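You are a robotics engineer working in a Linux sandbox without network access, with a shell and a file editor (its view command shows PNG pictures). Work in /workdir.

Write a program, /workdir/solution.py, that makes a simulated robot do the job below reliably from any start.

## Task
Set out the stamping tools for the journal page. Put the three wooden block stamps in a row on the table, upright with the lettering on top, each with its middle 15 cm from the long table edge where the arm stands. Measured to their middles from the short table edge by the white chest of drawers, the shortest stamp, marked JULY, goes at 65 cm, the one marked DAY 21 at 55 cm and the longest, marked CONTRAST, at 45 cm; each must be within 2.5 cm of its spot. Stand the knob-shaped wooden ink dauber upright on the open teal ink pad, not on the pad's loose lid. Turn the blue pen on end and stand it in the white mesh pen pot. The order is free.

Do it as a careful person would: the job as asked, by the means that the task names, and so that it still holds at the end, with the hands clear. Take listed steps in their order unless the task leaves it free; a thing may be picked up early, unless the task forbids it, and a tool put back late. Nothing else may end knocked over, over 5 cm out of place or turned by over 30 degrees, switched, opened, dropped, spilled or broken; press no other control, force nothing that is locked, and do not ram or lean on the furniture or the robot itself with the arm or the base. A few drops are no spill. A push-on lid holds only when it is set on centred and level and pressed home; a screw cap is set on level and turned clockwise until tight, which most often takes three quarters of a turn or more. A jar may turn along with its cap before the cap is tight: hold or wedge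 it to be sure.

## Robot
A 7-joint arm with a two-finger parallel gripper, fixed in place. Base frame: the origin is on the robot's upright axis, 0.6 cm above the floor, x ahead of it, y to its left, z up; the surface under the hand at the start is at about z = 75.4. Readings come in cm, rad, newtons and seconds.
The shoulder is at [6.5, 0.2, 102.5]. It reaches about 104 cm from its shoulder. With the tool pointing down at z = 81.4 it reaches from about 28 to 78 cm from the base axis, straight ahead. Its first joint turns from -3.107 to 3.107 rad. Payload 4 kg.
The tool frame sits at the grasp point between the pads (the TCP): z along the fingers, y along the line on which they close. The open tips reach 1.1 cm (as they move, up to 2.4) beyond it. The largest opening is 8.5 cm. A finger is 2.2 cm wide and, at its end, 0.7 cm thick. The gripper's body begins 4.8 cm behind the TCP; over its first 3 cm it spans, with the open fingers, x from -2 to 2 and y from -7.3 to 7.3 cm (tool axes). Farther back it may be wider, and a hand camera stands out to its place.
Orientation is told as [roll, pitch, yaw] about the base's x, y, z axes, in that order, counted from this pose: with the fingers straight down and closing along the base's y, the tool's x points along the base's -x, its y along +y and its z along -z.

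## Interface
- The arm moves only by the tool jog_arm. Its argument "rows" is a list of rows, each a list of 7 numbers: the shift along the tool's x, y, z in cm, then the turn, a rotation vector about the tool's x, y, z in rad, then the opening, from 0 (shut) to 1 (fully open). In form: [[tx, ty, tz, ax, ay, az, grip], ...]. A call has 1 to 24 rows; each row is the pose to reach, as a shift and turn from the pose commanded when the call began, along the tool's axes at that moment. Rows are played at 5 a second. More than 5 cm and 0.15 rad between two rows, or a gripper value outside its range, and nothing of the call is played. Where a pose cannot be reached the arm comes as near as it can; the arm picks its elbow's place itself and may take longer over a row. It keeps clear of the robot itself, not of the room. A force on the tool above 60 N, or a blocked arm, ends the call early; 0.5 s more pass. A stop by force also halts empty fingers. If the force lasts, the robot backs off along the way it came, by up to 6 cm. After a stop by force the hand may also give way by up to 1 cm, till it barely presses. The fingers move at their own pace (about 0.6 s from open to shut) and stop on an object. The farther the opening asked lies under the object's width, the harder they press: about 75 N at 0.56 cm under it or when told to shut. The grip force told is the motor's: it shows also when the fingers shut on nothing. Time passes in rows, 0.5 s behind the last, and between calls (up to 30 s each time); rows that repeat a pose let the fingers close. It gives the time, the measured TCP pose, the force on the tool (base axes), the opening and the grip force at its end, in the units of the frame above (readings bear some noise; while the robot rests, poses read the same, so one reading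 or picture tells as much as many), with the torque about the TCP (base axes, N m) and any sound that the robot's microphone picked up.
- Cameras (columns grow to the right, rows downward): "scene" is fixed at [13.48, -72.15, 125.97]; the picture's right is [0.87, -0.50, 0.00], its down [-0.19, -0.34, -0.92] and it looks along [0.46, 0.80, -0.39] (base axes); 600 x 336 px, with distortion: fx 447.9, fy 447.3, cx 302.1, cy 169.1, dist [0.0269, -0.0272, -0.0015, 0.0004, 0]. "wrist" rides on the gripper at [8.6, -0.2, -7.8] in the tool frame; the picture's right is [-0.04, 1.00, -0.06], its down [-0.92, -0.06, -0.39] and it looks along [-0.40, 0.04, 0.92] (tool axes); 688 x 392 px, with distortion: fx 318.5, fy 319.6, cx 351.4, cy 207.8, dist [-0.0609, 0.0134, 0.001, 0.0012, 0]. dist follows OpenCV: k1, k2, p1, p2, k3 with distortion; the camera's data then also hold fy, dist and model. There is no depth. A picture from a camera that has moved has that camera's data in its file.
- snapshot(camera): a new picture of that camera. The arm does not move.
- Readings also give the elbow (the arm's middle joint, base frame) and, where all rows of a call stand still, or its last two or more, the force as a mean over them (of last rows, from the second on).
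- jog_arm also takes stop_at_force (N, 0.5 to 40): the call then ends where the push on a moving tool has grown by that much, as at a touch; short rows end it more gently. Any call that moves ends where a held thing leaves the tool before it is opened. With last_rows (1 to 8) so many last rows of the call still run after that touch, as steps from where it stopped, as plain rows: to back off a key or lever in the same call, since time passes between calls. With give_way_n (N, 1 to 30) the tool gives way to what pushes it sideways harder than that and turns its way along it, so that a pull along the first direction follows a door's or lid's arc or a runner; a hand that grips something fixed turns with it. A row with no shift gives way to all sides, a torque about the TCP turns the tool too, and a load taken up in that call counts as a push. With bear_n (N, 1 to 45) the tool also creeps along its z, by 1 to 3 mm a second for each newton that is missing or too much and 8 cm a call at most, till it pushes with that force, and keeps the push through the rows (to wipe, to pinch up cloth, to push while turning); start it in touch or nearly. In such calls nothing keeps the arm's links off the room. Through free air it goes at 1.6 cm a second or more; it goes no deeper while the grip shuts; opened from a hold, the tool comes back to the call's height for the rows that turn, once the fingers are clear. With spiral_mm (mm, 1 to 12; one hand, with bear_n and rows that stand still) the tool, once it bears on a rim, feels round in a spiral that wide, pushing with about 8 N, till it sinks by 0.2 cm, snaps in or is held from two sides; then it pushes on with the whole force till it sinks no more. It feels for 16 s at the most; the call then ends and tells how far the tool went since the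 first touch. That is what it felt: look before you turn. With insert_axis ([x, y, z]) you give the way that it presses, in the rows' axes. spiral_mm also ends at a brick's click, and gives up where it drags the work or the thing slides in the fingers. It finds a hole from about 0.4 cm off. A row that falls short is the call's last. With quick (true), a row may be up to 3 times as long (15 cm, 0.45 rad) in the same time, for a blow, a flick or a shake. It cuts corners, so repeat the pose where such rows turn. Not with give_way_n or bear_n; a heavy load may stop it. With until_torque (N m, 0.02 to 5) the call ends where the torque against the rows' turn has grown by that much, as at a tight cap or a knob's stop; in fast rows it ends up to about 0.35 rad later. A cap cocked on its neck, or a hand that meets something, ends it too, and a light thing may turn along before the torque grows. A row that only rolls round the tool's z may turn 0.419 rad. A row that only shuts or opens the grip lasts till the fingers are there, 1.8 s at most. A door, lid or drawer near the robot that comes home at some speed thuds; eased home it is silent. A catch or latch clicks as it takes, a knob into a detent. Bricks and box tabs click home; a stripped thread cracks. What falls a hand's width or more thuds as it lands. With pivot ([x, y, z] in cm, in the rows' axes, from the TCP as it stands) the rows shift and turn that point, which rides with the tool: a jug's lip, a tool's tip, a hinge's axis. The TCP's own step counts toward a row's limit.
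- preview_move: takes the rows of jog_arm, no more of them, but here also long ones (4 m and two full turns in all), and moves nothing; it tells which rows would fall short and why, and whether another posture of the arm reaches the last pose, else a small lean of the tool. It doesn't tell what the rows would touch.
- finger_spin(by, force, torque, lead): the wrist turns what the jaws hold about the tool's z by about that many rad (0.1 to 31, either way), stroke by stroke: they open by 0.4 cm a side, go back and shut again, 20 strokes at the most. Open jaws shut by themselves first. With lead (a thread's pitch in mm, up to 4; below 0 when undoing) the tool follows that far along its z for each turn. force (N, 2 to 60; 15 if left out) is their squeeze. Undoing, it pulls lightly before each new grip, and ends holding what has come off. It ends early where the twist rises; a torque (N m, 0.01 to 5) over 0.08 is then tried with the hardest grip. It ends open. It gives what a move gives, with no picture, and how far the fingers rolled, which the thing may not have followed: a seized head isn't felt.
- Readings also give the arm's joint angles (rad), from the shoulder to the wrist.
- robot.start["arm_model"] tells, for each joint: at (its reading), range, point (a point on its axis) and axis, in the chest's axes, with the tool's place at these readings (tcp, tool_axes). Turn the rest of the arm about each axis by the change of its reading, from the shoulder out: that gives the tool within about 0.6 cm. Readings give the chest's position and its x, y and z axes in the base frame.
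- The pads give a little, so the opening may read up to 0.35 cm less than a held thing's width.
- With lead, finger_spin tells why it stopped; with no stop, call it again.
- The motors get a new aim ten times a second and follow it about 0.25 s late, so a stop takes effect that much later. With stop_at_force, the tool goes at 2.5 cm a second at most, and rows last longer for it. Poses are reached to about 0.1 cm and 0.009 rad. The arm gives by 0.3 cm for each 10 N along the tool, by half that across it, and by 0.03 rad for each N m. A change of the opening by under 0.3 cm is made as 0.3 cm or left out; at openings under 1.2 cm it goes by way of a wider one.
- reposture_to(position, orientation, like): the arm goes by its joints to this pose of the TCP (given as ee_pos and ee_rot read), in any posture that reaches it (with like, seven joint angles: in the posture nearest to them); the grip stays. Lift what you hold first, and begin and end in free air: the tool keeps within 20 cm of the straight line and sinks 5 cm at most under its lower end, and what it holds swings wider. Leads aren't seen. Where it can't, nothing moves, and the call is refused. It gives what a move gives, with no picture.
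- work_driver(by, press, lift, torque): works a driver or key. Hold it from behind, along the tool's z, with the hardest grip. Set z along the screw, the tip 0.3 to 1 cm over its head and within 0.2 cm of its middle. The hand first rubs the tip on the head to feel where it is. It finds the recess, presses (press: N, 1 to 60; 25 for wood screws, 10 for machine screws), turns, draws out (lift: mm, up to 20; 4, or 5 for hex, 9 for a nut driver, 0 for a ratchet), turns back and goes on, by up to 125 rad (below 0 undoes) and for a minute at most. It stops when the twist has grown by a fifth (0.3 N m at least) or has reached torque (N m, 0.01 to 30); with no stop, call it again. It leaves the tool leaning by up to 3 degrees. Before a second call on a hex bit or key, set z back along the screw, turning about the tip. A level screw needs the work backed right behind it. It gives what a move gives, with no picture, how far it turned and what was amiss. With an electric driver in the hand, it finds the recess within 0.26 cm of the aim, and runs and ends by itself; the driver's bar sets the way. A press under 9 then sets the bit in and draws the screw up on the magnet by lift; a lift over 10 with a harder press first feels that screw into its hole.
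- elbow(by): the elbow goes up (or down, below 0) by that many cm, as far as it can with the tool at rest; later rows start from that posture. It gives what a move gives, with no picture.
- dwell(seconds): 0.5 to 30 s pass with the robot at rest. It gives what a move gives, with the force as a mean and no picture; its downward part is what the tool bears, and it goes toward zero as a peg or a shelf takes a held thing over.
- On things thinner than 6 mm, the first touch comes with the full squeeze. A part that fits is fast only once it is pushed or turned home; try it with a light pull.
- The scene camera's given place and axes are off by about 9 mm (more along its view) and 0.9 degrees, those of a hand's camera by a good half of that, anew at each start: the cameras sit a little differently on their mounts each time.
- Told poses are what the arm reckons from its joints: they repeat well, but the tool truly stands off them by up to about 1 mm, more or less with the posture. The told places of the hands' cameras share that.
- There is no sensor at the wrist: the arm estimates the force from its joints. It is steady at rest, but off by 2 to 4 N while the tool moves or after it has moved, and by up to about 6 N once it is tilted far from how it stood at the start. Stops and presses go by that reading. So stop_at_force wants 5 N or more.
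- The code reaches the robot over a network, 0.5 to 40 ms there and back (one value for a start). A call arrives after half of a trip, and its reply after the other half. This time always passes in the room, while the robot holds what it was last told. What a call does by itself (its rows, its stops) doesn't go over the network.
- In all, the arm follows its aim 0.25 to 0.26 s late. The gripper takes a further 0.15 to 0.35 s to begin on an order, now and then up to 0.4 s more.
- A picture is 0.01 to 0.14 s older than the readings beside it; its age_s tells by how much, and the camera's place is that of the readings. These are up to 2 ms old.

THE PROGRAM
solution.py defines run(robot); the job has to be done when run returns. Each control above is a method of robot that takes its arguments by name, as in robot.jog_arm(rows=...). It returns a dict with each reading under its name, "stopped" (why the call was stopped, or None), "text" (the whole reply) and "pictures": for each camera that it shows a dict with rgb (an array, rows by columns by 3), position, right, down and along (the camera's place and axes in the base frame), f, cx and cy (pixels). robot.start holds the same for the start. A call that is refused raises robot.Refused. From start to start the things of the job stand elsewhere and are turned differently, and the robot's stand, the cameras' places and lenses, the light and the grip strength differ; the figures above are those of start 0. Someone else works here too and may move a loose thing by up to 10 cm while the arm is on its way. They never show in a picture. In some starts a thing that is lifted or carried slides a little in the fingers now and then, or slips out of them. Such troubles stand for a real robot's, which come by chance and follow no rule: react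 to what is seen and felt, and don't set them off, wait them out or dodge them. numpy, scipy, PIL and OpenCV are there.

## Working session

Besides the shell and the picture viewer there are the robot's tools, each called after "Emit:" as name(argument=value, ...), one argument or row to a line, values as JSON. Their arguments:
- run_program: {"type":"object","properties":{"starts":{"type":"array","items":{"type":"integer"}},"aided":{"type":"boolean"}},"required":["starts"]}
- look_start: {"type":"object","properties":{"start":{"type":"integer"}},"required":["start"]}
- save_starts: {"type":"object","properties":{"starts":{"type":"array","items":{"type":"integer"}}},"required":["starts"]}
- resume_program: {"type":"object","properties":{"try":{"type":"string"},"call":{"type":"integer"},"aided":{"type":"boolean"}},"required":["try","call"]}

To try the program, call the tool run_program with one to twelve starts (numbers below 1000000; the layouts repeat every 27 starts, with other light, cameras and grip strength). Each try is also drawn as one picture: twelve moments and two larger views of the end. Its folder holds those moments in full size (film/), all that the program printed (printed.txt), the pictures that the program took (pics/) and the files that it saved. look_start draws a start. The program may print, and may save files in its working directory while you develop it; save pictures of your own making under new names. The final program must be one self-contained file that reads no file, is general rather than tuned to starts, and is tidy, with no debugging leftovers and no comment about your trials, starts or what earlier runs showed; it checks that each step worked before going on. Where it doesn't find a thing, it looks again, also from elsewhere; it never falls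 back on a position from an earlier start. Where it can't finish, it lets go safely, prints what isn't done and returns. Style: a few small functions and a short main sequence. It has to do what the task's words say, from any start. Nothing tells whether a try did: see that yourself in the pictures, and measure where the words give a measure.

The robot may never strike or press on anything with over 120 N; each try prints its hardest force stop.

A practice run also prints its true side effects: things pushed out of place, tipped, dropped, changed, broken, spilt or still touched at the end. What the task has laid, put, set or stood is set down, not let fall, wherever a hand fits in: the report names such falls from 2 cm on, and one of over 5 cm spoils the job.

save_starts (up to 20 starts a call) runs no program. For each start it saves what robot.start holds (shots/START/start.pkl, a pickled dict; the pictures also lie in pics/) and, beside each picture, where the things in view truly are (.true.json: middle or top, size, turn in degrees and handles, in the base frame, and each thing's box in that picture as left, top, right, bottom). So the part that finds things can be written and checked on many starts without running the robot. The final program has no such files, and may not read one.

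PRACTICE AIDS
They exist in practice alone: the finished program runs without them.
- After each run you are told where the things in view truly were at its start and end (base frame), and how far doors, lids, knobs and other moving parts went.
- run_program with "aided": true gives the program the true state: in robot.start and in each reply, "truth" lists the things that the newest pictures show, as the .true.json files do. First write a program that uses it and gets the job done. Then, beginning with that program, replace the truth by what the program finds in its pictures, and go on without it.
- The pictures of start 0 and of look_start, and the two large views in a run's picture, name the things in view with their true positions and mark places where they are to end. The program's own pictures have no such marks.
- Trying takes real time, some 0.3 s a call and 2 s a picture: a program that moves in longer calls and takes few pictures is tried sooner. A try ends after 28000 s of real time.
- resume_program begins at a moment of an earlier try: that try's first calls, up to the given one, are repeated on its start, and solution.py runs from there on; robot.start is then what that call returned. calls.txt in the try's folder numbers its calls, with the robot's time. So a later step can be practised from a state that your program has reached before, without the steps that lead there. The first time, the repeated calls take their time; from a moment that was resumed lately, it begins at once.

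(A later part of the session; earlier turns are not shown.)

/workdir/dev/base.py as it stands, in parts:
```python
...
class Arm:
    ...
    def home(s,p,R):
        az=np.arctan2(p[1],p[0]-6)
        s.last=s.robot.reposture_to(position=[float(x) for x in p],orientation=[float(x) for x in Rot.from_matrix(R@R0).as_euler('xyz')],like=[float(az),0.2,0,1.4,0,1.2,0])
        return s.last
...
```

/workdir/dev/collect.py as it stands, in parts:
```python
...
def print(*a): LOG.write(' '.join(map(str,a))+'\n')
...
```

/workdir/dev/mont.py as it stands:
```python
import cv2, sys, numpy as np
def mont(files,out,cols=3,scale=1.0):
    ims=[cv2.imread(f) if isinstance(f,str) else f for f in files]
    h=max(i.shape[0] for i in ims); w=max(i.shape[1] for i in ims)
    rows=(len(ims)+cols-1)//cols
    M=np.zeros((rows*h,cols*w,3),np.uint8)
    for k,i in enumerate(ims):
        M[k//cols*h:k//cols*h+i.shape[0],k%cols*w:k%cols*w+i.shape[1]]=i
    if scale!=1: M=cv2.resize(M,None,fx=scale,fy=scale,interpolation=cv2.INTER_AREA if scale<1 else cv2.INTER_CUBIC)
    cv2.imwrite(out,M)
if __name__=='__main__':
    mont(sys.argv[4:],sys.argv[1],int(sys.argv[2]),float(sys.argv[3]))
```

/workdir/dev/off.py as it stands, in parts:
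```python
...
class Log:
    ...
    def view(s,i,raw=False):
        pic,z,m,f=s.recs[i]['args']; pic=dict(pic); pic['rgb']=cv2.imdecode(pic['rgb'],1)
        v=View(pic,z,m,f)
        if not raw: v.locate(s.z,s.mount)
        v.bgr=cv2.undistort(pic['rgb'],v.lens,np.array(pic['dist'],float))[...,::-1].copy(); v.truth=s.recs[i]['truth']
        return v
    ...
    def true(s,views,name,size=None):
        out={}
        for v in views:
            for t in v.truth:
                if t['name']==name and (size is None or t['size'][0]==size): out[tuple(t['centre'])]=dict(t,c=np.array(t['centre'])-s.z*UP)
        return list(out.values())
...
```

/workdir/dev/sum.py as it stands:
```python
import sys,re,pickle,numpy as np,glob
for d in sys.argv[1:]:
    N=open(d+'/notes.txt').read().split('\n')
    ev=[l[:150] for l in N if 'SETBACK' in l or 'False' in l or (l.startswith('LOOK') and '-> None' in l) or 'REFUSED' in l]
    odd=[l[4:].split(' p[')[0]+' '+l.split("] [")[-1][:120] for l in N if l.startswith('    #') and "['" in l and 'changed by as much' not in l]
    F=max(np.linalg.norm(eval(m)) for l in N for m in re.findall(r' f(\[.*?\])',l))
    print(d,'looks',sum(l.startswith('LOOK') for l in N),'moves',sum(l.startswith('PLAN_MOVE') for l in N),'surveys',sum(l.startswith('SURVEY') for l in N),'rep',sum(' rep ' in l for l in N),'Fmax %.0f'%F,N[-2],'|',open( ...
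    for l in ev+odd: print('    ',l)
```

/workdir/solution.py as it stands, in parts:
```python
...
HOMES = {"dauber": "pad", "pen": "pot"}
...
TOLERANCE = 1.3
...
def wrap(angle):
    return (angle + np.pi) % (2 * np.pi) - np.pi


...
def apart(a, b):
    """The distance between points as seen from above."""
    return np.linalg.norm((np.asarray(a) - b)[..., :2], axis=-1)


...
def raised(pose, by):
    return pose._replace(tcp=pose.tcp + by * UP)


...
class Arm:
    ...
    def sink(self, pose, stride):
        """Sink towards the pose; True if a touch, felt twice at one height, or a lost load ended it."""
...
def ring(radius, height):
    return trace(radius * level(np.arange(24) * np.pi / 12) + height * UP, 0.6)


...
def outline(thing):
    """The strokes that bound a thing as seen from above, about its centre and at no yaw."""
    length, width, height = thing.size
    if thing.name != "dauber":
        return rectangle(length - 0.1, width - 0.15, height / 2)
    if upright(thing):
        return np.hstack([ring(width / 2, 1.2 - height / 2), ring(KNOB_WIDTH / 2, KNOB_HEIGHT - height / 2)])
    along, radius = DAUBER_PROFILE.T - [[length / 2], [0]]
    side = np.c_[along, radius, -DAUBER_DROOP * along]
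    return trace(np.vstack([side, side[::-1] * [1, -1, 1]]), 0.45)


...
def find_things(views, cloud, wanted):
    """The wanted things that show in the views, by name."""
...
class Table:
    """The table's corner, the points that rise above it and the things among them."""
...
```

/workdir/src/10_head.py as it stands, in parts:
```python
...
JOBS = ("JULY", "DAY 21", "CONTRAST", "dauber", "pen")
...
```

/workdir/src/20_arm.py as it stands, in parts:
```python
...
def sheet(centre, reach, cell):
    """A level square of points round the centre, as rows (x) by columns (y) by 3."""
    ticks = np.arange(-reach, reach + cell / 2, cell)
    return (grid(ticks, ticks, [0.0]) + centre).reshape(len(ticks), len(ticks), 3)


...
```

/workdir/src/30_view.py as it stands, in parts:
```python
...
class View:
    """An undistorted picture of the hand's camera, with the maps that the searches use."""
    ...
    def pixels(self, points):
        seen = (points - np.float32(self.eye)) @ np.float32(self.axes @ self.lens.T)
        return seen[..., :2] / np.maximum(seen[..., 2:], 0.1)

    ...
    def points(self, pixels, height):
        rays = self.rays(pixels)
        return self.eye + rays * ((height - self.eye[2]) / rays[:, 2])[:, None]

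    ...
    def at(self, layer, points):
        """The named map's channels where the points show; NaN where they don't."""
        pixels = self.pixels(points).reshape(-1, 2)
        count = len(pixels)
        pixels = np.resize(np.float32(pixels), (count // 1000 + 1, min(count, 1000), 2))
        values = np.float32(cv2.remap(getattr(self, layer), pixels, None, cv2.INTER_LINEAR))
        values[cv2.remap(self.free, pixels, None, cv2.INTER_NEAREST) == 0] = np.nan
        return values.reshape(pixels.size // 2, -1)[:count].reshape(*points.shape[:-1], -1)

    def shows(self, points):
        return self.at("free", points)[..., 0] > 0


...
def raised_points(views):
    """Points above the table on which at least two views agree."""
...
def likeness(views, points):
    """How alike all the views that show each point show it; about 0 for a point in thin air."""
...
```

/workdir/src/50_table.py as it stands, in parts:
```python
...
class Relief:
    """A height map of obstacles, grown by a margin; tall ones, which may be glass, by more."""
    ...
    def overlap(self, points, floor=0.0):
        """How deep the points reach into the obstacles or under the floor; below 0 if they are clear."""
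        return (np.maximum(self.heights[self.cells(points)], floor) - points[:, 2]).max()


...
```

```bash
cd /workdir && cat src/60_move.py src/70_main.py; cat dev/wrap.py
```

```text
# ---------------------------------------------------------------- planning a move

def grips(thing):
    """The ways to take the thing, each as a point on it, its width there and a heading."""
    if thing.name in STAMP_SIZES:
        point = thing.centre + (thing.size[2] / 2 - 1.2) * UP
        return [(point, thing.size[1 - k % 2], thing.yaw + k * QUARTER) for k in range(4)]
    along = thing.yaw + np.array([0, np.pi])
    if thing.name == "pen":
        holds = [(PEN_LENGTH / 2 - 1.4, PEN_WIDTH, along)]
    elif upright(thing):
        holds = [(KNOB_HEIGHT - DAUBER_HEIGHT / 2, KNOB_WIDTH, bearing(thing.centre) + np.arange(-1.2, 1.3, 0.4))]
    else:
        holds = [(KNOB_HEIGHT - DAUBER_HEIGHT / 2, KNOB_WIDTH, along), (0.0, DAUBER_HEIGHT, along + QUARTER),
                 (0.7 - DAUBER_HEIGHT / 2, DAUBER_FOOT, along)]
    return [(thing.centre + up * thing.top, width, heading) for up, width, headings in holds for heading in headings]


def picks(thing, side):
    """Poses that take the thing, each with its width and the flip that turns this side of it up."""
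    gap = 0.12 if thing.name == "pen" else 0.45
    for (point, width, heading), lean in product(grips(thing), np.arange(-0.55, 1.25, 0.05)):
        if abs(side @ level(heading + QUARTER)) < 0.3:
            flip, fingers = np.arctan2(side @ level(heading), side[2]), tool_axes(Pose(point, heading, lean))[:, 2]
            tip = point + 1.2 * fingers
            for up, slant in ((UP, lean), (side, lean + flip)):
                tip += up * max(0, gap + 1.1 * abs(np.sin(slant)) - (tip - thing.centre) @ up - depth(thing, up))
            yield Pose(tip - tip_reach(width) * fingers, heading, lean), width, flip


def plans(arm, thing, spot, side, yaw):
    """Ways to stand the thing on the spot with this side up, best at this yaw, and how awkward each is."""
    best_lean, weight = {"pen": (0.0, 6), "dauber": (0.5, 3 * upright(thing))}.get(thing.name, (0.1, 0.5))
    for pick, width, flip in picks(thing, side):
        picking = arm.strain(pick) + arm.strain(raised(pick, 8)) + weight * (pick.lean - best_lean) ** 2
        square = pick.heading + yaw - thing.yaw
        headings = [square, square + np.pi, *(bearing(spot) + np.arange(-1.8, 1.9, 0.3))]
        for heading in headings if np.isfinite(picking) else ():
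            place = Pose(spot + depth(thing, side) * UP, heading, pick.lean + flip)
            turn, new_yaw = tool_axes(place) @ tool_axes(pick).T, thing.yaw + heading - pick.heading
            size = abs(spin(-new_yaw) @ turn @ spin(thing.yaw)) @ thing.size
            placed = Thing(thing.name, place.tcp, new_yaw, size, turn @ thing.top)
            place = place._replace(tcp=place.tcp + turn @ (pick.tcp - thing.centre))
            askew = 3 * abs(np.sin(new_yaw - yaw)) if thing.name in STAMP_SIZES and upright(thing) else 0
            cost = picking + arm.strain(place) + 0.5 * place.lean ** 2 + askew + 0.3 * size[2] + 0.1 * width
            for play in (3.0, 2.0, 1.2) if np.isfinite(cost) else ():
                opening = min(width + play * (0.6 if thing.name == "pen" else 1), FULL_OPENING)
                yield cost - 0.3 * play, Plan(pick, place, width, opening, placed)


def load_points(thing, pose):
    return (body(thing) - pose.tcp) @ tool_axes(pose)


def best_plan(table, thing, spot, sides, leeway):
    """The easiest plan that keeps the hand clear of other things and of earlier snags, or None."""
    def trouble(pose, opening):
        overlap = tight.overlap(hand_points(opening) @ tool_axes(pose).T + pose.tcp)
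        snags = sum(apart(pose.tcp, snag.tcp) < 2 and abs(wrap(pose.heading - snag.heading)) < 0.35
                    and abs(pose.lean - snag.lean) < 0.2 for snag in table.snags)
        return np.inf if overlap > 0 else 2 * snags
    obstacles = table.obstacles(but=thing.name)
    tight, wide = Relief(obstacles - leeway * UP, 0.25), Relief(obstacles, 1.5)
    options = [(cost + trouble(plan.pick, plan.opening) + trouble(plan.place, plan.opening), plan)
               for side in sides for cost, plan in plans(table.arm, thing, spot, side, table.yaw + QUARTER)]
    for _, plan in sorted((option for option in options if np.isfinite(option[0])), key=lambda option: option[0]):
        if all(map(table.arm.reaches, table.route(plan.pick, plan.place, wide, load_points(thing, plan.pick)))):
            return plan
    return None


def plan_move(table, thing, spot):
    """A plan that takes the thing to its spot or, failing that, to a bare one where it is easier to take."""
    bare, flank = table.bare_spot(thing.centre, but=thing.name), level(thing.yaw + QUARTER)
    aims = [(spot, [thing.top])] if upright(thing) or thing.name == "pen" else []
    if not aims:
        aims.append((bare, [flank, -flank] if thing.top[2] < -0.7 else [thing.top]))
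    if apart(bare, thing.centre) > 2:
        aims.append((bare, [UP]))
    for leeway, (aim, sides) in product((0.0, 0.8), aims):
        if plan := best_plan(table, thing, aim, sides, leeway):
            return plan
    raise Setback("the fingers cannot get at it")


# ---------------------------------------------------------------- moving a thing

def confirm(table, thing):
    if not still_there(table.arm.view(), thing):
        raise Setback("it has moved")


def take(table, thing, plan):
    """Lower the fingers round the thing, seeing that it stays there, and grip it."""
    arm = table.arm
    arrived = table.travel(plan.pick)
    arm.jaws(plan.opening)
    for pose, stride in ((raised(plan.pick, 3.5), 0.5), (plan.pick, 0.3)):
        if arrived:
            arm.sink(pose, stride)
        if np.linalg.norm(arm.tcp - pose.tcp) > 0.8:
            table.snags.append(plan.pick)
            raise Setback("the fingers did not get round it")
        confirm(table, thing)
    arm.jaws(plan.width - 1.3)
    if not arm.holding or abs(arm.state["opening"] - plan.width) > 0.9:
        arm.jaws(plan.opening)
        table.snags.append(plan.pick)
        raise Setback("the grip missed it")
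    table.cloud = table.cloud[~within(thing, table.cloud, 0.7)]


def deliver(table, load, pose, placed):
    """Carry the load low over the table and lower it till it rests as placed; False if it does not."""
    arm, relief = table.arm, Relief(table.obstacles(but=placed.name), 1.5)
    if not (arm.holding and arm.follow(table.route(arm.pose, pose, relief, load), 2.0)):
        return False
    pad = table.things.get("pad")
    if pad and apart(pad.centre, placed.centre) < TOLERANCE and not still_there(arm.view(), pad):
        return False
    touched = arm.sink(raised(pose, 1.3), 0.5) or arm.sink(raised(pose, -2), 0.2)
    return touched and arm.holding and arm.tcp[2] < pose.tcp[2] + 1.4


def let_go(arm):
    """Lower whatever the hand still holds till it rests, and open the fingers round it."""
    if arm.holding:
        arm.sink(raised(arm.pose, -arm.tcp[2]), 0.3)
    arm.jaws(arm.state["opening"] + 2.5)


def move(table, thing, plan):
    """Move the thing as planned. If it can't be set down there, it goes back to where it was."""
    arm, load = table.arm, load_points(thing, plan.pick)
    take(table, thing, plan)
    for pose, placed in ((plan.place, plan.placed), (plan.pick, thing)):
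        if deliver(table, load, pose, placed):
            arm.jaws(plan.opening)
            table.things[thing.name] = placed
            return
        if arm.holding:
            table.snags.append(pose)
    let_go(arm)
    table.things[thing.name] = thing._replace(centre=(arm.tcp + arm.axes @ load.mean(0)) * FLAT + UP)
    arm.rest(4)
    raise Setback("it was lost on the way")


# ---------------------------------------------------------------- the job

def in_place(table, thing):
    goal = table.goal(thing.name) + thing.size[2] / 2 * UP
    return upright(thing) and apart(thing.centre, goal) < TOLERANCE and abs(thing.centre - goal)[2] < 0.8


def settle(table, name):
    """Move the thing until it is seen in its place; True if it was there to begin with."""
    for moves in range(MOVES_PER_ROUND):
        thing = table.find(name)
        if in_place(table, thing):
            return moves == 0
        if name in HOMES:
            table.find(HOMES[name])
        plan = plan_move(table, thing, table.goal(name))
        try:
            move(table, thing, plan)
        except Setback as setback:
            print(f"{name}: {setback}; looking again")
    raise Setback("it would not go to its place")


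def set_out(table, undone):
    """Go round the things until a whole round needs no move; `undone` tells what is left and why."""
    for _ in range(ROUNDS):
        quiet = True
        for name in JOBS:
            try:
                quiet &= settle(table, name)
                undone.pop(name, None)
            except Setback as setback:
                quiet &= undone.get(name) == str(setback)
                undone[name] = str(setback)
        if quiet:
            return


def run(robot):
    arm, undone = Arm(robot), dict.fromkeys(JOBS, "its turn did not come")
    for _ in range(3):
        try:
            set_out(Table(arm), undone)
            break
        except (Setback, robot.Refused) as trouble:
            print(f"Stopped: {trouble}")
            let_go(arm)
    arm.untwist()
    print("\n".join(f"Not done: {name}, as {why}" for name, why in undone.items()) or "All is set out.")


# ---- dev wrapper
import pickle as _pk, time as _time
_LOG = open('notes.txt', 'w', buffering=1); _REC = []; _SEEN = {}; _TRUTH = {}; _TAG = ['survey']; _SPY = [None]; _PLANS = []; _DROP = [None]; _CHAOS = {}
def note(*a): _LOG.write(' '.join(map(str, a)).replace('np.float64', '').replace('array', '') + '\n')
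np.set_printoptions(precision=2, suppress=True, linewidth=200)
def _s(x):
    if isinstance(x, Thing): return f'<{x.name} c{x.centre} y{x.yaw:.2f} h{x.size[2]:.1f} top{x.top}>'
    if isinstance(x, Pose): return f'({x.tcp} h{wrap(x.heading):.2f} l{x.lean:.2f})'
    if isinstance(x, dict): return ' '.join(map(_s, x.values()))
    if isinstance(x, (tuple, list)): return '[' + ' '.join(map(_s, x)) + ']'
    if isinstance(x, (View, Table, Arm)) or np.size(x) > 6: return ''
    return f'{x:.2f}' if isinstance(x, (float, np.floating)) else str(x)
class _Spy:
    def __init__(s, robot): s.r = robot; s.start = robot.start; s.Refused = robot.Refused; s.n = 0; s.truth = robot.start.get('truth', []); s.keep()
    def keep(s):
        for t in s.truth:
            if 'size' in t: _TRUTH[(t['name'], t['size'][0])] = t
            if t['name'] in ('rubber stamp', 'ink dauber', 'pen pot', 'teal ink pad', 'fineliner pen'):
                k = (t['name'], t['size'][0], *t['centre'], t['yaw'], t['tilt'])
                if k not in _SEEN: _SEEN[k] = 1; note('        TRUE', *k)
    def __getattr__(s, name):
        def call(**kw):
            s.n += 1
            if _DROP[0] is not None and name == 'jog_arm' and 'stop_at_force' not in kw:
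                if _DROP[0] < len(kw['rows']):
                    rows = kw['rows'][:_DROP[0] + 1]; g = rows[0][6]; _DROP[0] = None; note('CHAOS SETBACK drop')
                    s.r.jog_arm(rows=rows); s.r.jog_arm(rows=[[0] * 6 + [min(1, g + 0.3)]] * 3); s.n += 2
                    return dict(s.r.jog_arm(rows=[[0] * 6 + [g]] * 3), stopped='left')
                _DROP[0] -= len(kw['rows'])
            try: r = getattr(s.r, name)(**kw)
            except s.r.Refused as e: note(f'    #{s.n} {name} REFUSED', e); raise
            if 'clock' in r and name != 'dwell':
                extra = [x[:110] for x in r['text'].split('\n') if not x.startswith(('clock', 'ee_', 'ft_', 'moment', 'opening', 'finger_f', 'joint', 'elbow', 'chest', 'mean f'))]
                note(f"    #{s.n} {name[:3]} t{r['clock']} p{r['ee_pos']} f{r['ft_force']} o{r['opening']} ff{r['finger_force']} j{np.round(r['joint angles'], 1).tolist()}", extra or '')
            s.truth = r.get('truth', []); s.keep()
            return r
        return call
_vinit = View.__init__
def _init(self, picture, table_z, mount, fingers):
    _vinit(self, picture, table_z, mount, fingers)
    pic = dict(picture); pic['rgb'] = f'v{len(_REC)}.bin'; cv2.imencode('.png', np.asarray(picture['rgb']))[1].tofile(pic['rgb'])
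    _REC.append(dict(args=(pic, table_z, mount, fingers), tag=_TAG[0], truth=_SPY[0].truth)); self.index = len(_REC) - 1
View.__init__ = _init
def _traced(f, show=True):
    def g(*a, **k):
        n = len(_REC); t = _time.process_time()
        if f.__name__ == 'plan_move': _PLANS.append(dict(cloud=np.float32(a[0].cloud), things={n: tuple(x) for n, x in a[0].things.items()}, thing=tuple(a[1]), spot=a[2], corner=a[0].corner, yaw=a[0].yaw, z=a[0].arm.table_z))
        try: r = f(*a, **k)
        except Setback as e: note(f.__name__.upper(), 'SETBACK', e); raise
        extra = ''
        if f.__name__ == 'still_there' and a[1].name != 'pen': extra = 'fit %.2f' % align([a[0]], a[1], 0.25)[0]
        if f.__name__ == 'chart': extra = (a[0].corner, round(np.degrees(a[0].yaw), 2), round(a[0].arm.table_z, 2), a[0].arm.mount)
        note(f.__name__.upper(), f'v{n}:{len(_REC)} cpu{_time.process_time() - t:.0f}', _s(a) if show else '', '->', _s(r), extra); return r
    return g
for _n in ('look', 'chart', 'bare_spot'): setattr(Table, _n, _traced(getattr(Table, _n)))
for _n in ('plan_move', 'still_there', 'move', 'deliver'): globals()[_n] = _traced(globals()[_n], False)
_dl = deliver; _rng = np.random.default_rng()
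def deliver(table, load, pose, placed):
    if table.arm.holding and _rng.random() < _CHAOS.pop(placed.name, 0):
        _DROP[0] = int(_rng.integers(2, len(arc(table.arm.pose, pose, 1.9)) + 4))
    try: return _dl(table, load, pose, placed)
    finally: _DROP[0] = None
_ti = Table.take_in
def _take_in(self, views, wanted):
    r = _ti(self, views, wanted)
    if len(views) > 6: note('SURVEY', _s(r))
    return r
Table.take_in = _take_in
_run = run
def run(robot):
    _SPY[0] = _Spy(robot)
    if 'wrist' not in robot.start.get('pictures', {}): _SPY[0].start = dict(robot.dwell(seconds=0.5), pictures=robot.snapshot(camera='wrist')['pictures'])
    try: _run(_SPY[0])
    finally:
        import resource, os
        mb = resource.getrusage(0).ru_maxrss // 1024
        for r in _REC:
            p = r['args'][0]; f = p['rgb']; p['rgb'] = np.fromfile(f, np.uint8); os.remove(f)
        _pk.dump(dict(views=_REC, truth=_TRUTH, plans=_PLANS), open('log.pkl', 'wb')); note('cpu', _time.process_time(), 'MB', mb)
```

```bash
cd /workdir && python dev/sum.py runs/014_start* 2>&1 | cut -c1-220 | head -150; tail -5 /tmp/mem.txt; ls runs | tail -15; df -h /workdir | tail -1
```

```text
runs/014_start29 looks 11 moves 5 surveys 2 rep 1 Fmax 3 cpu 335.613310771 MB 350 | CONTRAST: it has moved; looking again / Traceback (most recent call last): /   File "<frozen runpy>", line 203, in _run_module_as_main /
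     STILL_THERE v61:61 cpu0  -> False fit 0.29
     MOVE SETBACK it has moved
runs/014_start30 looks 20 moves 5 surveys 2 rep 3 Fmax 5 cpu 366.962795728 MB 336 | All is set out.
     LOOK v80:85 cpu12 [ [84.13  8.98  4.95] dauber] -> None 
     LOOK v85:90 cpu8 [ [96.05 10.35  4.95] dauber] -> None 
runs/014_start31 looks 19 moves 6 surveys 2 rep 4 Fmax 3 cpu 348.669214168 MB 335 | All is set out.
runs/014_start33 looks 21 moves 7 surveys 2 rep 3 Fmax 5 cpu 408.950632688 MB 351 | DAY 21: it has moved; looking again / All is set out.
     STILL_THERE v49:49 cpu0  -> False fit 0.21
     MOVE SETBACK it has moved
runs/014_start34 looks 19 moves 6 surveys 2 rep 3 Fmax 5 cpu 357.075083139 MB 343 | CONTRAST: it has moved; looking again / All is set out.
     STILL_THERE v61:61 cpu0  -> False fit 0.16
     MOVE SETBACK it has moved
runs/014_start35 looks 18 moves 6 surveys 2 rep 3 Fmax 5 cpu 341.549867483 MB 334 | JULY: it was lost on the way; looking again / DAY 21: it has moved; looking again / All is set out.
     DELIVER v38:38 cpu0  -> False 
     DELIVER v38:38 cpu0  -> False 
     MOVE SETBACK it was lost on the way
     STILL_THERE v49:49 cpu0  -> False fit 0.24
     MOVE SETBACK it has moved
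     #129 jog t231.2 'stopped in row 12: the held thing left the tool; the commanded pose is now the measured one']
runs/014_start36 looks 17 moves 5 surveys 2 rep 3 Fmax 6 cpu 338.284591657 MB 352 | All is set out.
runs/014_start37 looks 18 moves 6 surveys 2 rep 3 Fmax 4 cpu 413.393070029 MB 357 | CONTRAST: it was lost on the way; looking again / All is set out.
     DELIVER v62:62 cpu0  -> False 
     DELIVER v62:62 cpu0  -> False 
     MOVE SETBACK it was lost on the way
     #218 jog t399.3 'stopped in row 22: the held thing left the tool; the commanded pose is now the measured one']
runs/014_start38 looks 17 moves 5 surveys 2 rep 3 Fmax 5 cpu 358.458144921 MB 346 | All is set out.
runs/014_start39 looks 19 moves 6 surveys 2 rep 3 Fmax 8 cpu 399.600419187 MB 340 | JULY: it has moved; looking again / All is set out.
     STILL_THERE v37:37 cpu0  -> False fit 0.13
     MOVE SETBACK it has moved
299
299
299
299
299
013_start29
013_start30
013_start31
013_start32
013_start33
014_start29
014_start30
014_start31
014_start33
014_start34
014_start35
014_start36
014_start37
014_start38
014_start39
/dev/vda        252G  5.9G   76G   8% /
```

```bash
cd /workdir && tail -40 runs/014_start29/notes.txt | cut -c1-230; cat runs/014_start29/printed.txt | tail -30; ls runs/014_start29
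```

```text
    #290 jog t514.9 p[81.96, -16.9, 92.57] f[0.7, 2.3, -2.3] o8.52 ff0.1 j[-0.2, 1.0, 0.3, 0.6, -0.3, 1.2, 0.2] 
    #293 jog t517.9 p[84.43, -5.03, 92.62] f[-1.0, 0.4, -1.8] o8.52 ff0.1 j[0.0, 1.1, 0.3, 0.6, -0.3, 1.2, 0.0] 
    #296 jog t520.6 p[77.24, -2.14, 92.64] f[1.4, 0.0, -2.4] o8.52 ff0.1 j[0.1, 0.8, 0.3, 1.1, -0.3, 0.9, 0.1] 
    #299 jog t523.2 p[79.3, -9.47, 92.58] f[0.2, 1.2, 0.5] o8.52 ff0.0 j[-0.0, 0.9, 0.3, 0.9, -0.3, 1.0, 0.2] 
LOOK v83:88 cpu11 [ [84.86 -9.61  0.67] pad] -> <pad c[84.94 -9.62  0.62] y2.94 h1.6 top[0. 0. 1.]> 
BARE_SPOT v88:88 cpu1 [ [71.36 -1.    3.41]] -> [43.51 23.    0.  ] 
PLAN_MOVE v88:88 cpu3  -> [([70.81 -0.99  6.42] h-0.02 l0.50) ([84.4  -9.55  7.96] h-0.12 l0.50) 2.35 5.35 <dauber c[84.94 -9.62  4.95] y-0.04 h6.6 top[-0.  0.  1.]>] 
    #302 jog t539.8 p[70.85, -0.96, 85.59] f[1.0, 1.1, -0.1] o8.52 ff0.1 j[0.1, 0.7, 0.2, 1.6, -0.3, 0.3, 0.3] 
    #303 jog t541.3 p[70.85, -0.97, 85.58] f[1.1, 0.9, -0.3] o5.32 ff0.0 j[0.1, 0.7, 0.2, 1.6, -0.3, 0.3, 0.3] 
    #304 jog t542.2 p[70.82, -0.98, 84.91] f[1.7, 0.9, 0.2] o5.32 ff0.1 j[0.1, 0.7, 0.1, 1.6, -0.3, 0.3, 0.3] 
STILL_THERE v89:89 cpu0  -> True fit 0.66
    #307 jog t546.2 p[70.83, -1.0, 81.41] f[-2.0, 0.8, -0.1] o5.32 ff0.0 j[0.0, 0.8, 0.1, 1.7, -0.3, 0.2, 0.3] 
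STILL_THERE v90:90 cpu0  -> True fit 0.76
    #310 jog t549.0 p[70.87, -1.02, 81.46] f[-1.2, 1.5, -1.4] o2.36 ff33.8 j[0.0, 0.8, 0.1, 1.7, -0.3, 0.2, 0.3] 
        TRUE ink dauber 3.2 71.4 -1.0 78.7 126.0 0
    #311 jog t552.0 p[84.33, -9.52, 84.92] f[0.7, -0.4, -1.7] o2.36 ff33.2 j[-0.0, 1.0, 0.2, 1.0, -0.3, 0.7, 0.2] 
        TRUE ink dauber 3.2 84.8 -9.5 82.1 120.0 1
STILL_THERE v91:91 cpu0  -> True fit 0.79
    #314 jog t554.0 p[84.41, -9.57, 84.32] f[-0.6, -0.7, -1.6] o2.36 ff34.3 j[-0.0, 1.0, 0.2, 1.0, -0.3, 0.7, 0.2] 
        TRUE ink dauber 3.2 84.9 -9.5 81.5 120.0 1
    #315 jog t556.7 p[84.44, -9.57, 82.92] f[-0.2, 0.5, 1.5] o2.36 ff33.9 j[-0.0, 1.0, 0.2, 1.0, -0.3, 0.6, 0.2] ['stopped in row 11: the force on the tool changed by as much as was asked; the commanded pose now lies on the r']
        TRUE ink dauber 3.2 85.0 -9.5 80.1 119.0 1
        TRUE teal ink pad 7.9 84.9 -9.6 76.1 169.0 0
    #316 jog t558.4 p[84.54, -9.58, 82.92] f[-0.4, 0.6, 1.7] o2.36 ff34.0 j[-0.0, 1.0, 0.2, 1.0, -0.3, 0.6, 0.2] ['stopped in row 6: the force on the tool changed by as much as was asked; the commanded pose now lies on the ro']
DELIVER v90:91 cpu0  -> True 
    #317 jog t559.9 p[84.46, -9.54, 82.91] f[0.2, 0.3, 0.9] o5.36 ff0.1 j[-0.0, 1.0, 0.2, 1.0, -0.3, 0.6, 0.2] 
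        TRUE ink dauber 3.2 84.9 -9.5 80.1 119.0 0
MOVE v88:91 cpu0  -> None 
    #318 jog t562.3 p[74.88, -13.9, 96.94] f[0.3, 1.4, -0.3] o5.36 ff0.0 j[-0.1, 0.8, 0.2, 1.0, -0.2, 1.0, 0.2] 
    #321 jog t565.0 p[82.02, -16.92, 96.87] f[1.5, 0.4, -1.3] o5.36 ff0.1 j[-0.2, 1.0, 0.2, 0.5, -0.3, 1.3, 0.2] 
    #324 jog t567.9 p[84.46, -4.96, 96.84] f[0.9, 0.7, -0.5] o5.36 ff0.0 j[-0.0, 1.1, 0.3, 0.4, -0.2, 1.3, -0.0] 
    #327 jog t570.6 p[77.31, -2.18, 97.0] f[-0.9, 0.7, -0.8] o5.36 ff0.0 j[0.1, 0.8, 0.3, 1.0, -0.2, 1.0, 0.0] 
    #330 jog t573.3 p[79.4, -9.51, 96.92] f[-1.8, 1.6, -0.2] o5.36 ff0.0 j[-0.0, 0.9, 0.3, 0.8, -0.2, 1.1, 0.1] 
LOOK v91:96 cpu15 [ [84.94 -9.62  4.95] dauber] -> <dauber c[84.87 -9.58  5.  ] y-0.09 h6.6 top[0. 0. 1.]> 
    #333 jog t592.1 p[47.42, -19.94, 92.53] f[-0.7, 0.5, -1.3] o5.36 ff0.1 j[-0.3, 0.3, 0.2, 2.0, -0.3, 0.5, 0.4] 
    #336 jog t594.8 p[53.79, -24.17, 92.4] f[-0.2, 1.3, -0.5] o5.36 ff0.1 j[-0.3, 0.4, 0.2, 1.8, -0.3, 0.6, 0.4] 
    #339 jog t597.8 p[58.61, -13.08, 92.44] f[-0.6, 0.9, -0.7] o5.36 ff0.1 j[0.0, 0.5, 0.3, 1.8, -0.2, 0.6, 0.1] 
    #342 jog t600.5 p[52.18, -8.77, 92.47] f[0.5, 0.3, -1.6] o5.36 ff0.0 j[0.1, 0.3, 0.4, 2.0, -0.2, 0.5, -0.0] 
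    #345 jog t603.1 p[52.75, -16.39, 92.44] f[-1.1, 0.3, -1.3] o5.36 ff0.0 j[-0.1, 0.4, 0.3, 1.9, -0.2, 0.5, 0.2] 
cpu 335.613310771 MB 350
         ~~~~^^^^^^^^^
  File "solution.py", line 1108, in run
    set_out(Table(arm), undone)
    ~~~~~~~^^^^^^^^^^^^^^^^^^^^
  File "solution.py", line 1095, in set_out
    quiet &= settle(table, name)
             ~~~~~~^^^^^^^^^^^^^
  File "solution.py", line 1076, in settle
    thing = table.find(name)
  File "solution.py", line 910, in find
    thing = self.look(spot, name)
  File "solution.py", line 1164, in g
    try: r = f(*a, **k)
             ~^^^^^^^^^
  File "solution.py", line 896, in look
    return self.take_in(views, [name, *HOMES.values()]).get(name)
           ~~~~~~~~~~~~^^^^^^^^^^^^^^^^^^^^^^^^^^^^^^^^
  File "solution.py", line 1181, in _take_in
    r = _ti(self, views, wanted)
  File "solution.py", line 885, in take_in
    real = (likeness(self.overview, cloud) > 0.15) | (likeness(views, cloud) > 0.65)
            ~~~~~~~~^^^^^^^^^^^^^^^^^^^^^^
  File "solution.py", line 447, in likeness
    patches = view.at("detail", np.float32(points[:, None, None] + sheet(0, 0.2, 0.2))).reshape(len(points), -1)
              ~~~~~~~^^^^^^^^^^^^^^^^^^^^^^^^^^^^^^^^^^^^^^^^^^^^^^^^^^^^^^^^^^^^^^^^^^
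  File "solution.py", line 353, in at
    values = np.float32(cv2.remap(getattr(self, layer), pixels, None, cv2.INTER_LINEAR))
                        ~~~~~~~~~^^^^^^^^^^^^^^^^^^^^^^^^^^^^^^^^^^^^^^^^^^^^^^^^^^^^^^
cv2.error: OpenCV(4.12.0) /io/opencv/modules/imgproc/src/imgwarp.cpp:1703: error: (-215:Assertion failed) !_map1.empty() in function 'remap'

calls.txt
film
film.png
log.pkl
notes.txt
pics
printed.txt
solution.py
```

```bash
cd /workdir && python - <<'E'
import re
p='src/30_view.py'; s=open(p).read()
s=s.replace('''        pixels = np.resize(np.float32(pixels), (count // 1000 + 1, min(count, 1000), 2))
        values = np.float32(cv2.remap(getattr(self, layer), pixels, None, cv2.INTER_LINEAR))
        values[cv2.remap(self.free, pixels, None, cv2.INTER_NEAREST) == 0] = np.nan
        return values.reshape(pixels.size // 2, -1)[:count].reshape(*points.shape[:-1], -1)
''','''        pixels = np.resize(np.float32(pixels), (count // 1000 + 1, np.clip(count, 1, 1000), 2))
        values = np.float32(cv2.remap(getattr(self, layer), pixels, None, cv2.INTER_LINEAR))
        values[cv2.remap(self.free, pixels, None, cv2.INTER_NEAREST) == 0] = np.nan
        values = values.reshape(pixels.size // 2, -1)
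        return values[:count].reshape(*points.shape[:-1], values.shape[1])
''')
s=s.replace('''np.float32(points[:, None, None] + sheet(0, 0.2, 0.2))).reshape(len(points), -1)''','''np.float32(points[:, None, None] + sheet(0, 0.2, 0.2))).reshape(-1, 27)''')
open(p,'w').write(s)
E
cat dev/off.py; cat dev/reg.py
```

```text
import pickle, glob, time, os, sys
sys.path.insert(0,'/workdir/dev')
for _f in sorted(glob.glob('/workdir/src/*.py')): exec(compile(open(_f).read(),_f,'exec'))
from mont import mont
np.set_printoptions(precision=2, suppress=True, linewidth=200)
RUNS=['008_start18']+['009_start%d'%k for k in (13,14,16,17,19,21,22,23)]
class Log:
    def __init__(s,run):
        s.run=run; d=pickle.load(open(f'/workdir/runs/{run}/log.pkl','rb')); s.recs=d['views']; s.truth=d['truth']
        s.z=s.recs[-1]['args'][1]; s.mount=s.recs[-1]['args'][2]
        T=s.truth.get(('craft table front strip',120.0))
        if T:
            s.th=np.radians(T['yaw']+90); s.O=np.array(T['top'])-12.8*level(s.th)-85*level(s.th+QUARTER)-s.z*UP
    def idx(s,tag): return [i for i,r in enumerate(s.recs) if r['tag']==tag]
    def view(s,i,raw=False):
        pic,z,m,f=s.recs[i]['args']; pic=dict(pic); pic['rgb']=cv2.imdecode(pic['rgb'],1)
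        v=View(pic,z,m,f)
        if not raw: v.locate(s.z,s.mount)
        v.bgr=cv2.undistort(pic['rgb'],v.lens,np.array(pic['dist'],float))[...,::-1].copy(); v.truth=s.recs[i]['truth']
        return v
    def views(s,tag): return [s.view(i) for i in s.idx(tag)]
    def true(s,views,name,size=None):
        out={}
        for v in views:
            for t in v.truth:
                if t['name']==name and (size is None or t['size'][0]==size): out[tuple(t['centre'])]=dict(t,c=np.array(t['centre'])-s.z*UP)
        return list(out.values())
def cloud_img(P,lo,hi,k=8,zmax=8):
    lo=np.array(lo,float);hi=np.array(hi,float); im=np.zeros((int((hi-lo)[0]*k),int((hi-lo)[1]*k),3),np.uint8)
    P=P[np.argsort(P[:,2])]; ij=((hi-P[:,:2])*k).astype(int); ok=(ij>=0).all(1)&(ij<im.shape[:2]).all(1)
    if ok.any(): im[ij[ok,0],ij[ok,1]]=cv2.applyColorMap(np.uint8(np.clip(P[ok,2]/zmax,0,1)*225+20)[:,None],cv2.COLORMAP_TURBO)[:,0]
    return im
OLD=['../dev/old/%d'%k for k in (0,1,8,15,18,20)]
import re
def looks(run):
    L=Log(run); out=[]
    for line in open(f'/workdir/runs/{run}/notes.txt'):
        m=re.match(r'LOOK v(\d+):(\d+) cpu\d+ \[ \[(.*?)\] (.*?)\] ->',line)
        if m: out.append((list(range(int(m[1]),int(m[2]))),np.array(m[3].split(),float),m[4],line))
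    return L,out
NEW=['010_start24','010_start25','012_start13']+['013_start%d'%k for k in (26,27,28,30,32,33)]
NAMES={'JULY':('rubber stamp',4.0),'DAY 21':('rubber stamp',5.0),'CONTRAST':('rubber stamp',5.8),'dauber':('ink dauber',None),'pad':('teal ink pad',None),'pot':('pen pot',None)}
def sets(run):
    """(tag, views, cloud) for survey and distinct looks"""
    if run in RUNS:
        L=Log(run); C=pickle.load(open(f'/workdir/runs/{run}/clouds.pkl','rb'))
        for tag,c in C.items(): yield L,tag,L.views(tag),c
        return
    L,ls=looks(run); f=f'/workdir/runs/{run}/clouds.pkl'; C=pickle.load(open(f,'rb')) if os.path.exists(f) else {}
    seen=[]
    for idx,spot,name,line in [(list(range(31)),np.zeros(3),'survey','')]+ls:
        if any(n==name and apart(s,spot)<1.5 for n,s in seen): continue
        seen.append((name,spot)); vs=[L.view(i) for i in idx]
        if idx[0] not in C: C[idx[0]]=raised_points(vs); pickle.dump(C,open(f,'wb'))
        yield L,name if name=='survey' else f'{name}{idx[0]}',vs,C[idx[0]]
from off import *
import warnings; warnings.simplefilter('error',RuntimeWarning)
NAMES['pen']=('fineliner pen',None)
runs=sys.argv[2:] or RUNS+NEW
n=0
for run in runs[int(sys.argv[1])::2]:
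    for L,tag,vs,cloud in sets(run):
        F=find_things(vs,cloud,[*JOBS,'pad','pot'])
        for name,key in NAMES.items():
            T=L.true(vs,*key); f=F.get(name)
            if f:
                t=min(T,key=lambda t:apart(t['c'],f.centre),default=None); n+=1
                if not t or apart(t['c'],f.centre)>(0.9 if name=='pen' else 0.5) or upright(f)!=(t['tilt']<45): print(run,tag,'WRONG',name,f.centre,f.top,t and (t['c'],t['tilt']),'off %.0f'%apart(vs[-1].eye,f.centre),flush=True)
            elif T and name!='pen' and (tag=='survey' or apart(T[-1]['c'],vs[-1].points(vs[-1].lens[None,:2,2],0.)[0])<8): print(run,tag,'MISSED',name,T[-1]['c'],T[-1]['tilt'],flush=True)
print('found',n)
```

```bash
cd /workdir/dev && export OMP_NUM_THREADS=1 OPENCV_FOR_THREADS_NUM=1 && cat > t_empty.py <<'E'
from off import *
import warnings; warnings.simplefilter('error',RuntimeWarning)
L=Log('014_start29'); n=len(L.recs); vs=[L.view(i) for i in range(n-5,n)]
c=raised_points(vs); print(c.shape, likeness(vs,c).shape)
print(find_things(vs,c,[*JOBS,'pad','pot']))
print(L.true(vs,'fineliner pen'))
E0=np.zeros((0,3))
print(vs[0].shows(E0).shape, vs[0].shows(np.array([50.,-16,0])), Relief(E0,1.0).overlap(np.ones((2,3))))
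print(cKDTree(E0).query(np.ones((2,3)))[0], cKDTree(np.ones((2,3))).query(E0)[0], cKDTree(E0).query(E0,[8])[0].shape)
# blank pictures
def blank(i,val):
    pic,z,m,f=L.recs[i]['args']; pic=dict(pic); pic['rgb']=np.full((392,688,3),val,np.uint8); return View(pic,z,m,f)
bs=[blank(i,100) for i in range(n-5,n)]
c=raised_points(bs); print(c.shape, find_things(bs,c,[*JOBS,'pad','pot']))
cv2.imwrite('/tmp/a.png',mont([v.bgr for v in vs[-2:]],2) if True else 0)
E
python t_empty.py
```

```text
(0, 3) (0,)
{'pen': Thing(name='pen', centre=array([ 58.08, -17.67,   0.47]), yaw=np.float64(-0.0580437292609281), size=array([13.3 ,  0.95,  0.95]), top=array([ 1.  , -0.06, -0.  ]))}
[{'name': 'fineliner pen', 'centre': [57.7, -17.7, 75.5], 'size': [1.0, 0.9, 12.6], 'yaw': 86.0, 'tilt': 90, 'foot_top_z': [75.0, 76.0], 'c': array([ 57.7 , -17.7 ,   0.45])}, {'name': 'fineliner pen', 'centre': [57.6, -14.0, 75.5], 'size': [1.0, 0.9, 12.6], 'yaw': 81.0, 'tilt': 90, 'foot_top_z': [75.0, 76.0], 'c': array([ 57.6 , -14.  ,   0.45])}]
(0,) True -1.0
[inf inf] [] (0, 1)
(0, 3) {}Traceback (most recent call last):
  File "/workdir/dev/t_empty.py", line 15, in <module>
    cv2.imwrite('/tmp/a.png',mont([v.bgr for v in vs[-2:]],2) if True else 0)
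                             ~~~~^^^^^^^^^^^^^^^^^^^^^^^^^^^^
  File "/workdir/dev/mont.py", line 10, in mont
    cv2.imwrite(out,M)
    ~~~~~~~~~~~^^^^^^^
cv2.error: OpenCV(4.12.0) :-1: error: (-5:Bad argument) in function 'imwrite'
> Overload resolution failed:
>  - Expected 'filename' to be a str or path-like object
>  - Expected 'filename' to be a str or path-like object
```

```bash
cd /workdir && for d in runs/*; do if [ -f $d/notes.txt ]; then a=$(grep -c "TRUE pen pot" $d/notes.txt); b=$(grep "TRUE teal ink pad" $d/notes.txt | awk '{printf "%d,%d\n",$6,$7}' | sort -u | wc -l); echo "$d pot:$a pad:$b $(grep -h 'has moved' $d/printed.txt | cut -d: -f1 | tr '\n' ' ')"; fi; done; grep -h "PLAN_MOVE" runs/014_*/notes.txt | grep "<pen" | cut -c1-200
```

```text
runs/006_start1 pot:0 pad:0 
runs/006_start10 pot:0 pad:0 
runs/006_start11 pot:0 pad:0 
runs/006_start12 pot:0 pad:0 
runs/006_start2 pot:0 pad:0 
runs/006_start3 pot:0 pad:0 
runs/006_start4 pot:0 pad:0 
runs/006_start5 pot:0 pad:0 
runs/006_start6 pot:0 pad:0 
runs/006_start7 pot:0 pad:0 
runs/006_start8 pot:0 pad:0 
runs/006_start9 pot:0 pad:0 
runs/007_start0 pot:0 pad:0 
runs/007_start1 pot:0 pad:0 
runs/007_start10 pot:0 pad:0 
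runs/007_start15 pot:0 pad:0 
runs/007_start18 pot:0 pad:0 
runs/007_start20 pot:0 pad:0 
runs/007_start6 pot:0 pad:0 
runs/007_start8 pot:0 pad:0 
runs/008_start18 pot:1 pad:1 
runs/009_start13 pot:1 pad:1 
runs/009_start14 pot:1 pad:1 
runs/009_start16 pot:1 pad:1 
runs/009_start17 pot:1 pad:1 
runs/009_start19 pot:1 pad:1 
runs/009_start21 pot:1 pad:1 
runs/009_start22 pot:1 pad:1 
runs/009_start23 pot:1 pad:1 
runs/010_start24 pot:1 pad:1 
runs/010_start25 pot:1 pad:1 JULY 
runs/011_start13 pot:1 pad:1 
runs/012_start13 pot:1 pad:1 
runs/013_start26 pot:1 pad:1 
runs/013_start27 pot:1 pad:2 
runs/013_start28 pot:1 pad:1 
runs/013_start29 pot:1 pad:1 
runs/013_start30 pot:1 pad:1 JULY 
runs/013_start31 pot:1 pad:1 
runs/013_start32 pot:1 pad:1 
runs/013_start33 pot:1 pad:1 DAY 21 
runs/014_start29 pot:1 pad:2 CONTRAST 
runs/014_start30 pot:1 pad:1 
runs/014_start31 pot:1 pad:2 
runs/014_start33 pot:1 pad:2 DAY 21 
runs/014_start34 pot:1 pad:1 CONTRAST 
runs/014_start35 pot:1 pad:1 DAY 21 
runs/014_start36 pot:1 pad:1 
runs/014_start37 pot:1 pad:1 
runs/014_start38 pot:1 pad:1 
runs/014_start39 pot:1 pad:2 JULY 
PLAN_MOVE v110:110 cpu2  -> [([63.98 -2.08  2.61] h0.07 l-0.10) ([ 44.77 -37.56  12.47] h-1.56 l1.47) 0.95 2.75 <pen c[ 44.8 -39.7   7.1] y4.72 h13.3 top[-0. -0.  1.]>] 
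PLAN_MOVE v95:95 cpu2  -> [([63.4  -1.4   2.53] h0.14 l0.85) ([ 50.17 -25.13   2.53] h-1.35 l0.85) 0.95 2.15 <pen c[ 49.22 -20.88   0.48] y-1.35 h1.0 top[ 0.22 -0.98 -0.  ]>] 
PLAN_MOVE v107:107 cpu2  -> [([ 50.28 -26.24   2.61] h-1.37 l-0.10) ([ 43.78 -42.41  12.47] h-1.49 l1.47) 0.95 2.75 <pen c[ 43.95 -44.54   7.1 ] y4.79 h13.3 top[-0. -0.  1.]>] 
PLAN_MOVE v106:106 cpu2  -> [([62.38  0.17  2.69] h0.16 l0.20) ([58.42 -7.92  2.69] h-0.15 l0.20) 0.95 2.75 <pen c[53.46 -7.17  0.47] y-0.15 h0.9 top[ 0.99 -0.15 -0.  ]>] 
PLAN_MOVE v118:118 cpu2  -> [([58.8  -8.04  2.61] h-0.14 l-0.10) ([ 31.83 -25.59  12.47] h-2.04 l1.47) 0.95 2.75 <pen c[ 30.87 -27.5    7.1 ] y-2.04 h13.3 top[-0. -0.  1.]>] 
PLAN_MOVE v106:106 cpu2  -> [([68.92 -2.01  2.51] h0.17 l0.00) ([ 35.11 -31.87  12.35] h-1.77 l1.57) 0.95 2.75 <pen c[ 34.71 -33.87   7.1 ] y-1.77 h13.3 top[-0.  0.  1.]>] 
PLAN_MOVE v101:101 cpu2  -> [([ 62.91 -14.61   2.61] h-0.02 l-0.10) ([ 35.54 -40.52  12.47] h-1.87 l1.47) 0.95 2.75 <pen c[ 34.9  -42.56   7.1 ] y-1.87 h13.3 top[-0.  0.  1.]>] 
PLAN_MOVE v95:95 cpu2  -> [([64.89 -1.64  2.57] h0.10 l-0.05) ([ 41.86 -38.41  12.41] h-1.53 l1.52) 0.95 2.75 <pen c[ 41.96 -40.5    7.1 ] y4.76 h13.3 top[0. 0. 1.]>] 
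PLAN_MOVE v102:102 cpu2  -> [([64.97 -6.58  2.57] h0.05 l-0.05) ([ 34.41 -21.11  12.41] h-1.89 l1.52) 0.95 2.75 <pen c[ 33.74 -23.09   7.1 ] y-1.89 h13.3 top[ 0. -0.  1.]>] 
PLAN_MOVE v95:95 cpu2  -> [([63.74 -6.62  2.57] h0.03 l-0.05) ([ 28.11 -33.55  12.41] h-1.93 l1.52) 0.95 2.75 <pen c[ 27.38 -35.51   7.1 ] y-1.93 h13.3 top[0. 0. 1.]>] 
PLAN_MOVE v106:106 cpu2  -> [([61.54  4.87  2.61] h0.08 l-0.10) ([ 35.75 -17.48  12.47] h-1.79 l1.47) 0.95 2.75 <pen c[ 35.28 -19.57   7.1 ] y-1.79 h13.3 top[0. 0. 1.]>] 
```

```bash
cd /workdir && python - <<'E'
p='src/60_move.py'; s=open(p).read()
s=s.replace('''    pad = table.things.get("pad")
    if pad and apart(pad.centre, placed.centre) < TOLERANCE and not still_there(arm.view(), pad):
        return False
    touched = arm.sink(raised(pose, 1.3), 0.5) or arm.sink(raised(pose, -2), 0.2)
''','''    touched, home = arm.sink(raised(pose, 1.3), 0.5), table.things.get(HOMES.get(placed.name))
    if home and apart(home.centre, placed.centre) < TOLERANCE and not still_there(arm.view(), home):
        return False
    touched = touched or arm.sink(raised(pose, -2), 0.2)
''')
open(p,'w').write(s)
p='src/40_find.py'; s=open(p).read()
s=s.replace('''    length, width, height = thing.size
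    if thing.name != "dauber":
''','''    length, width, height = thing.size
    if thing.name == "pot":
        return ring(width / 2, height / 2)
    if thing.name != "dauber":
''')
open(p,'w').write(s)
p='dev/wrap.py'; s=open(p).read()
a=s.index("            if _DROP[0] is not None"); b=s.index("            try: r = getattr(s.r, name)")
s=s[:a]+s[b:]
a=s.index("_dl = deliver"); b=s.index("_ti = Table.take_in")
s=s[:a]+'''_st = still_there
def still_there(view, thing): return _st(view, thing) or thing.name == 'pot'
'''+s[b:]
s=s.replace("; _DROP = [None]; _CHAOS = {}","")
open(p,'w').write(s)
E
cat src/*.py dev/wrap.py > solution.py; python -c "import solution"; pkill -f mem.txt; free -m
```

```text
               total        used        free      shared  buff/cache   available
Mem:            3983         414        3425          13         378        3569
Swap:              0           0           0
```

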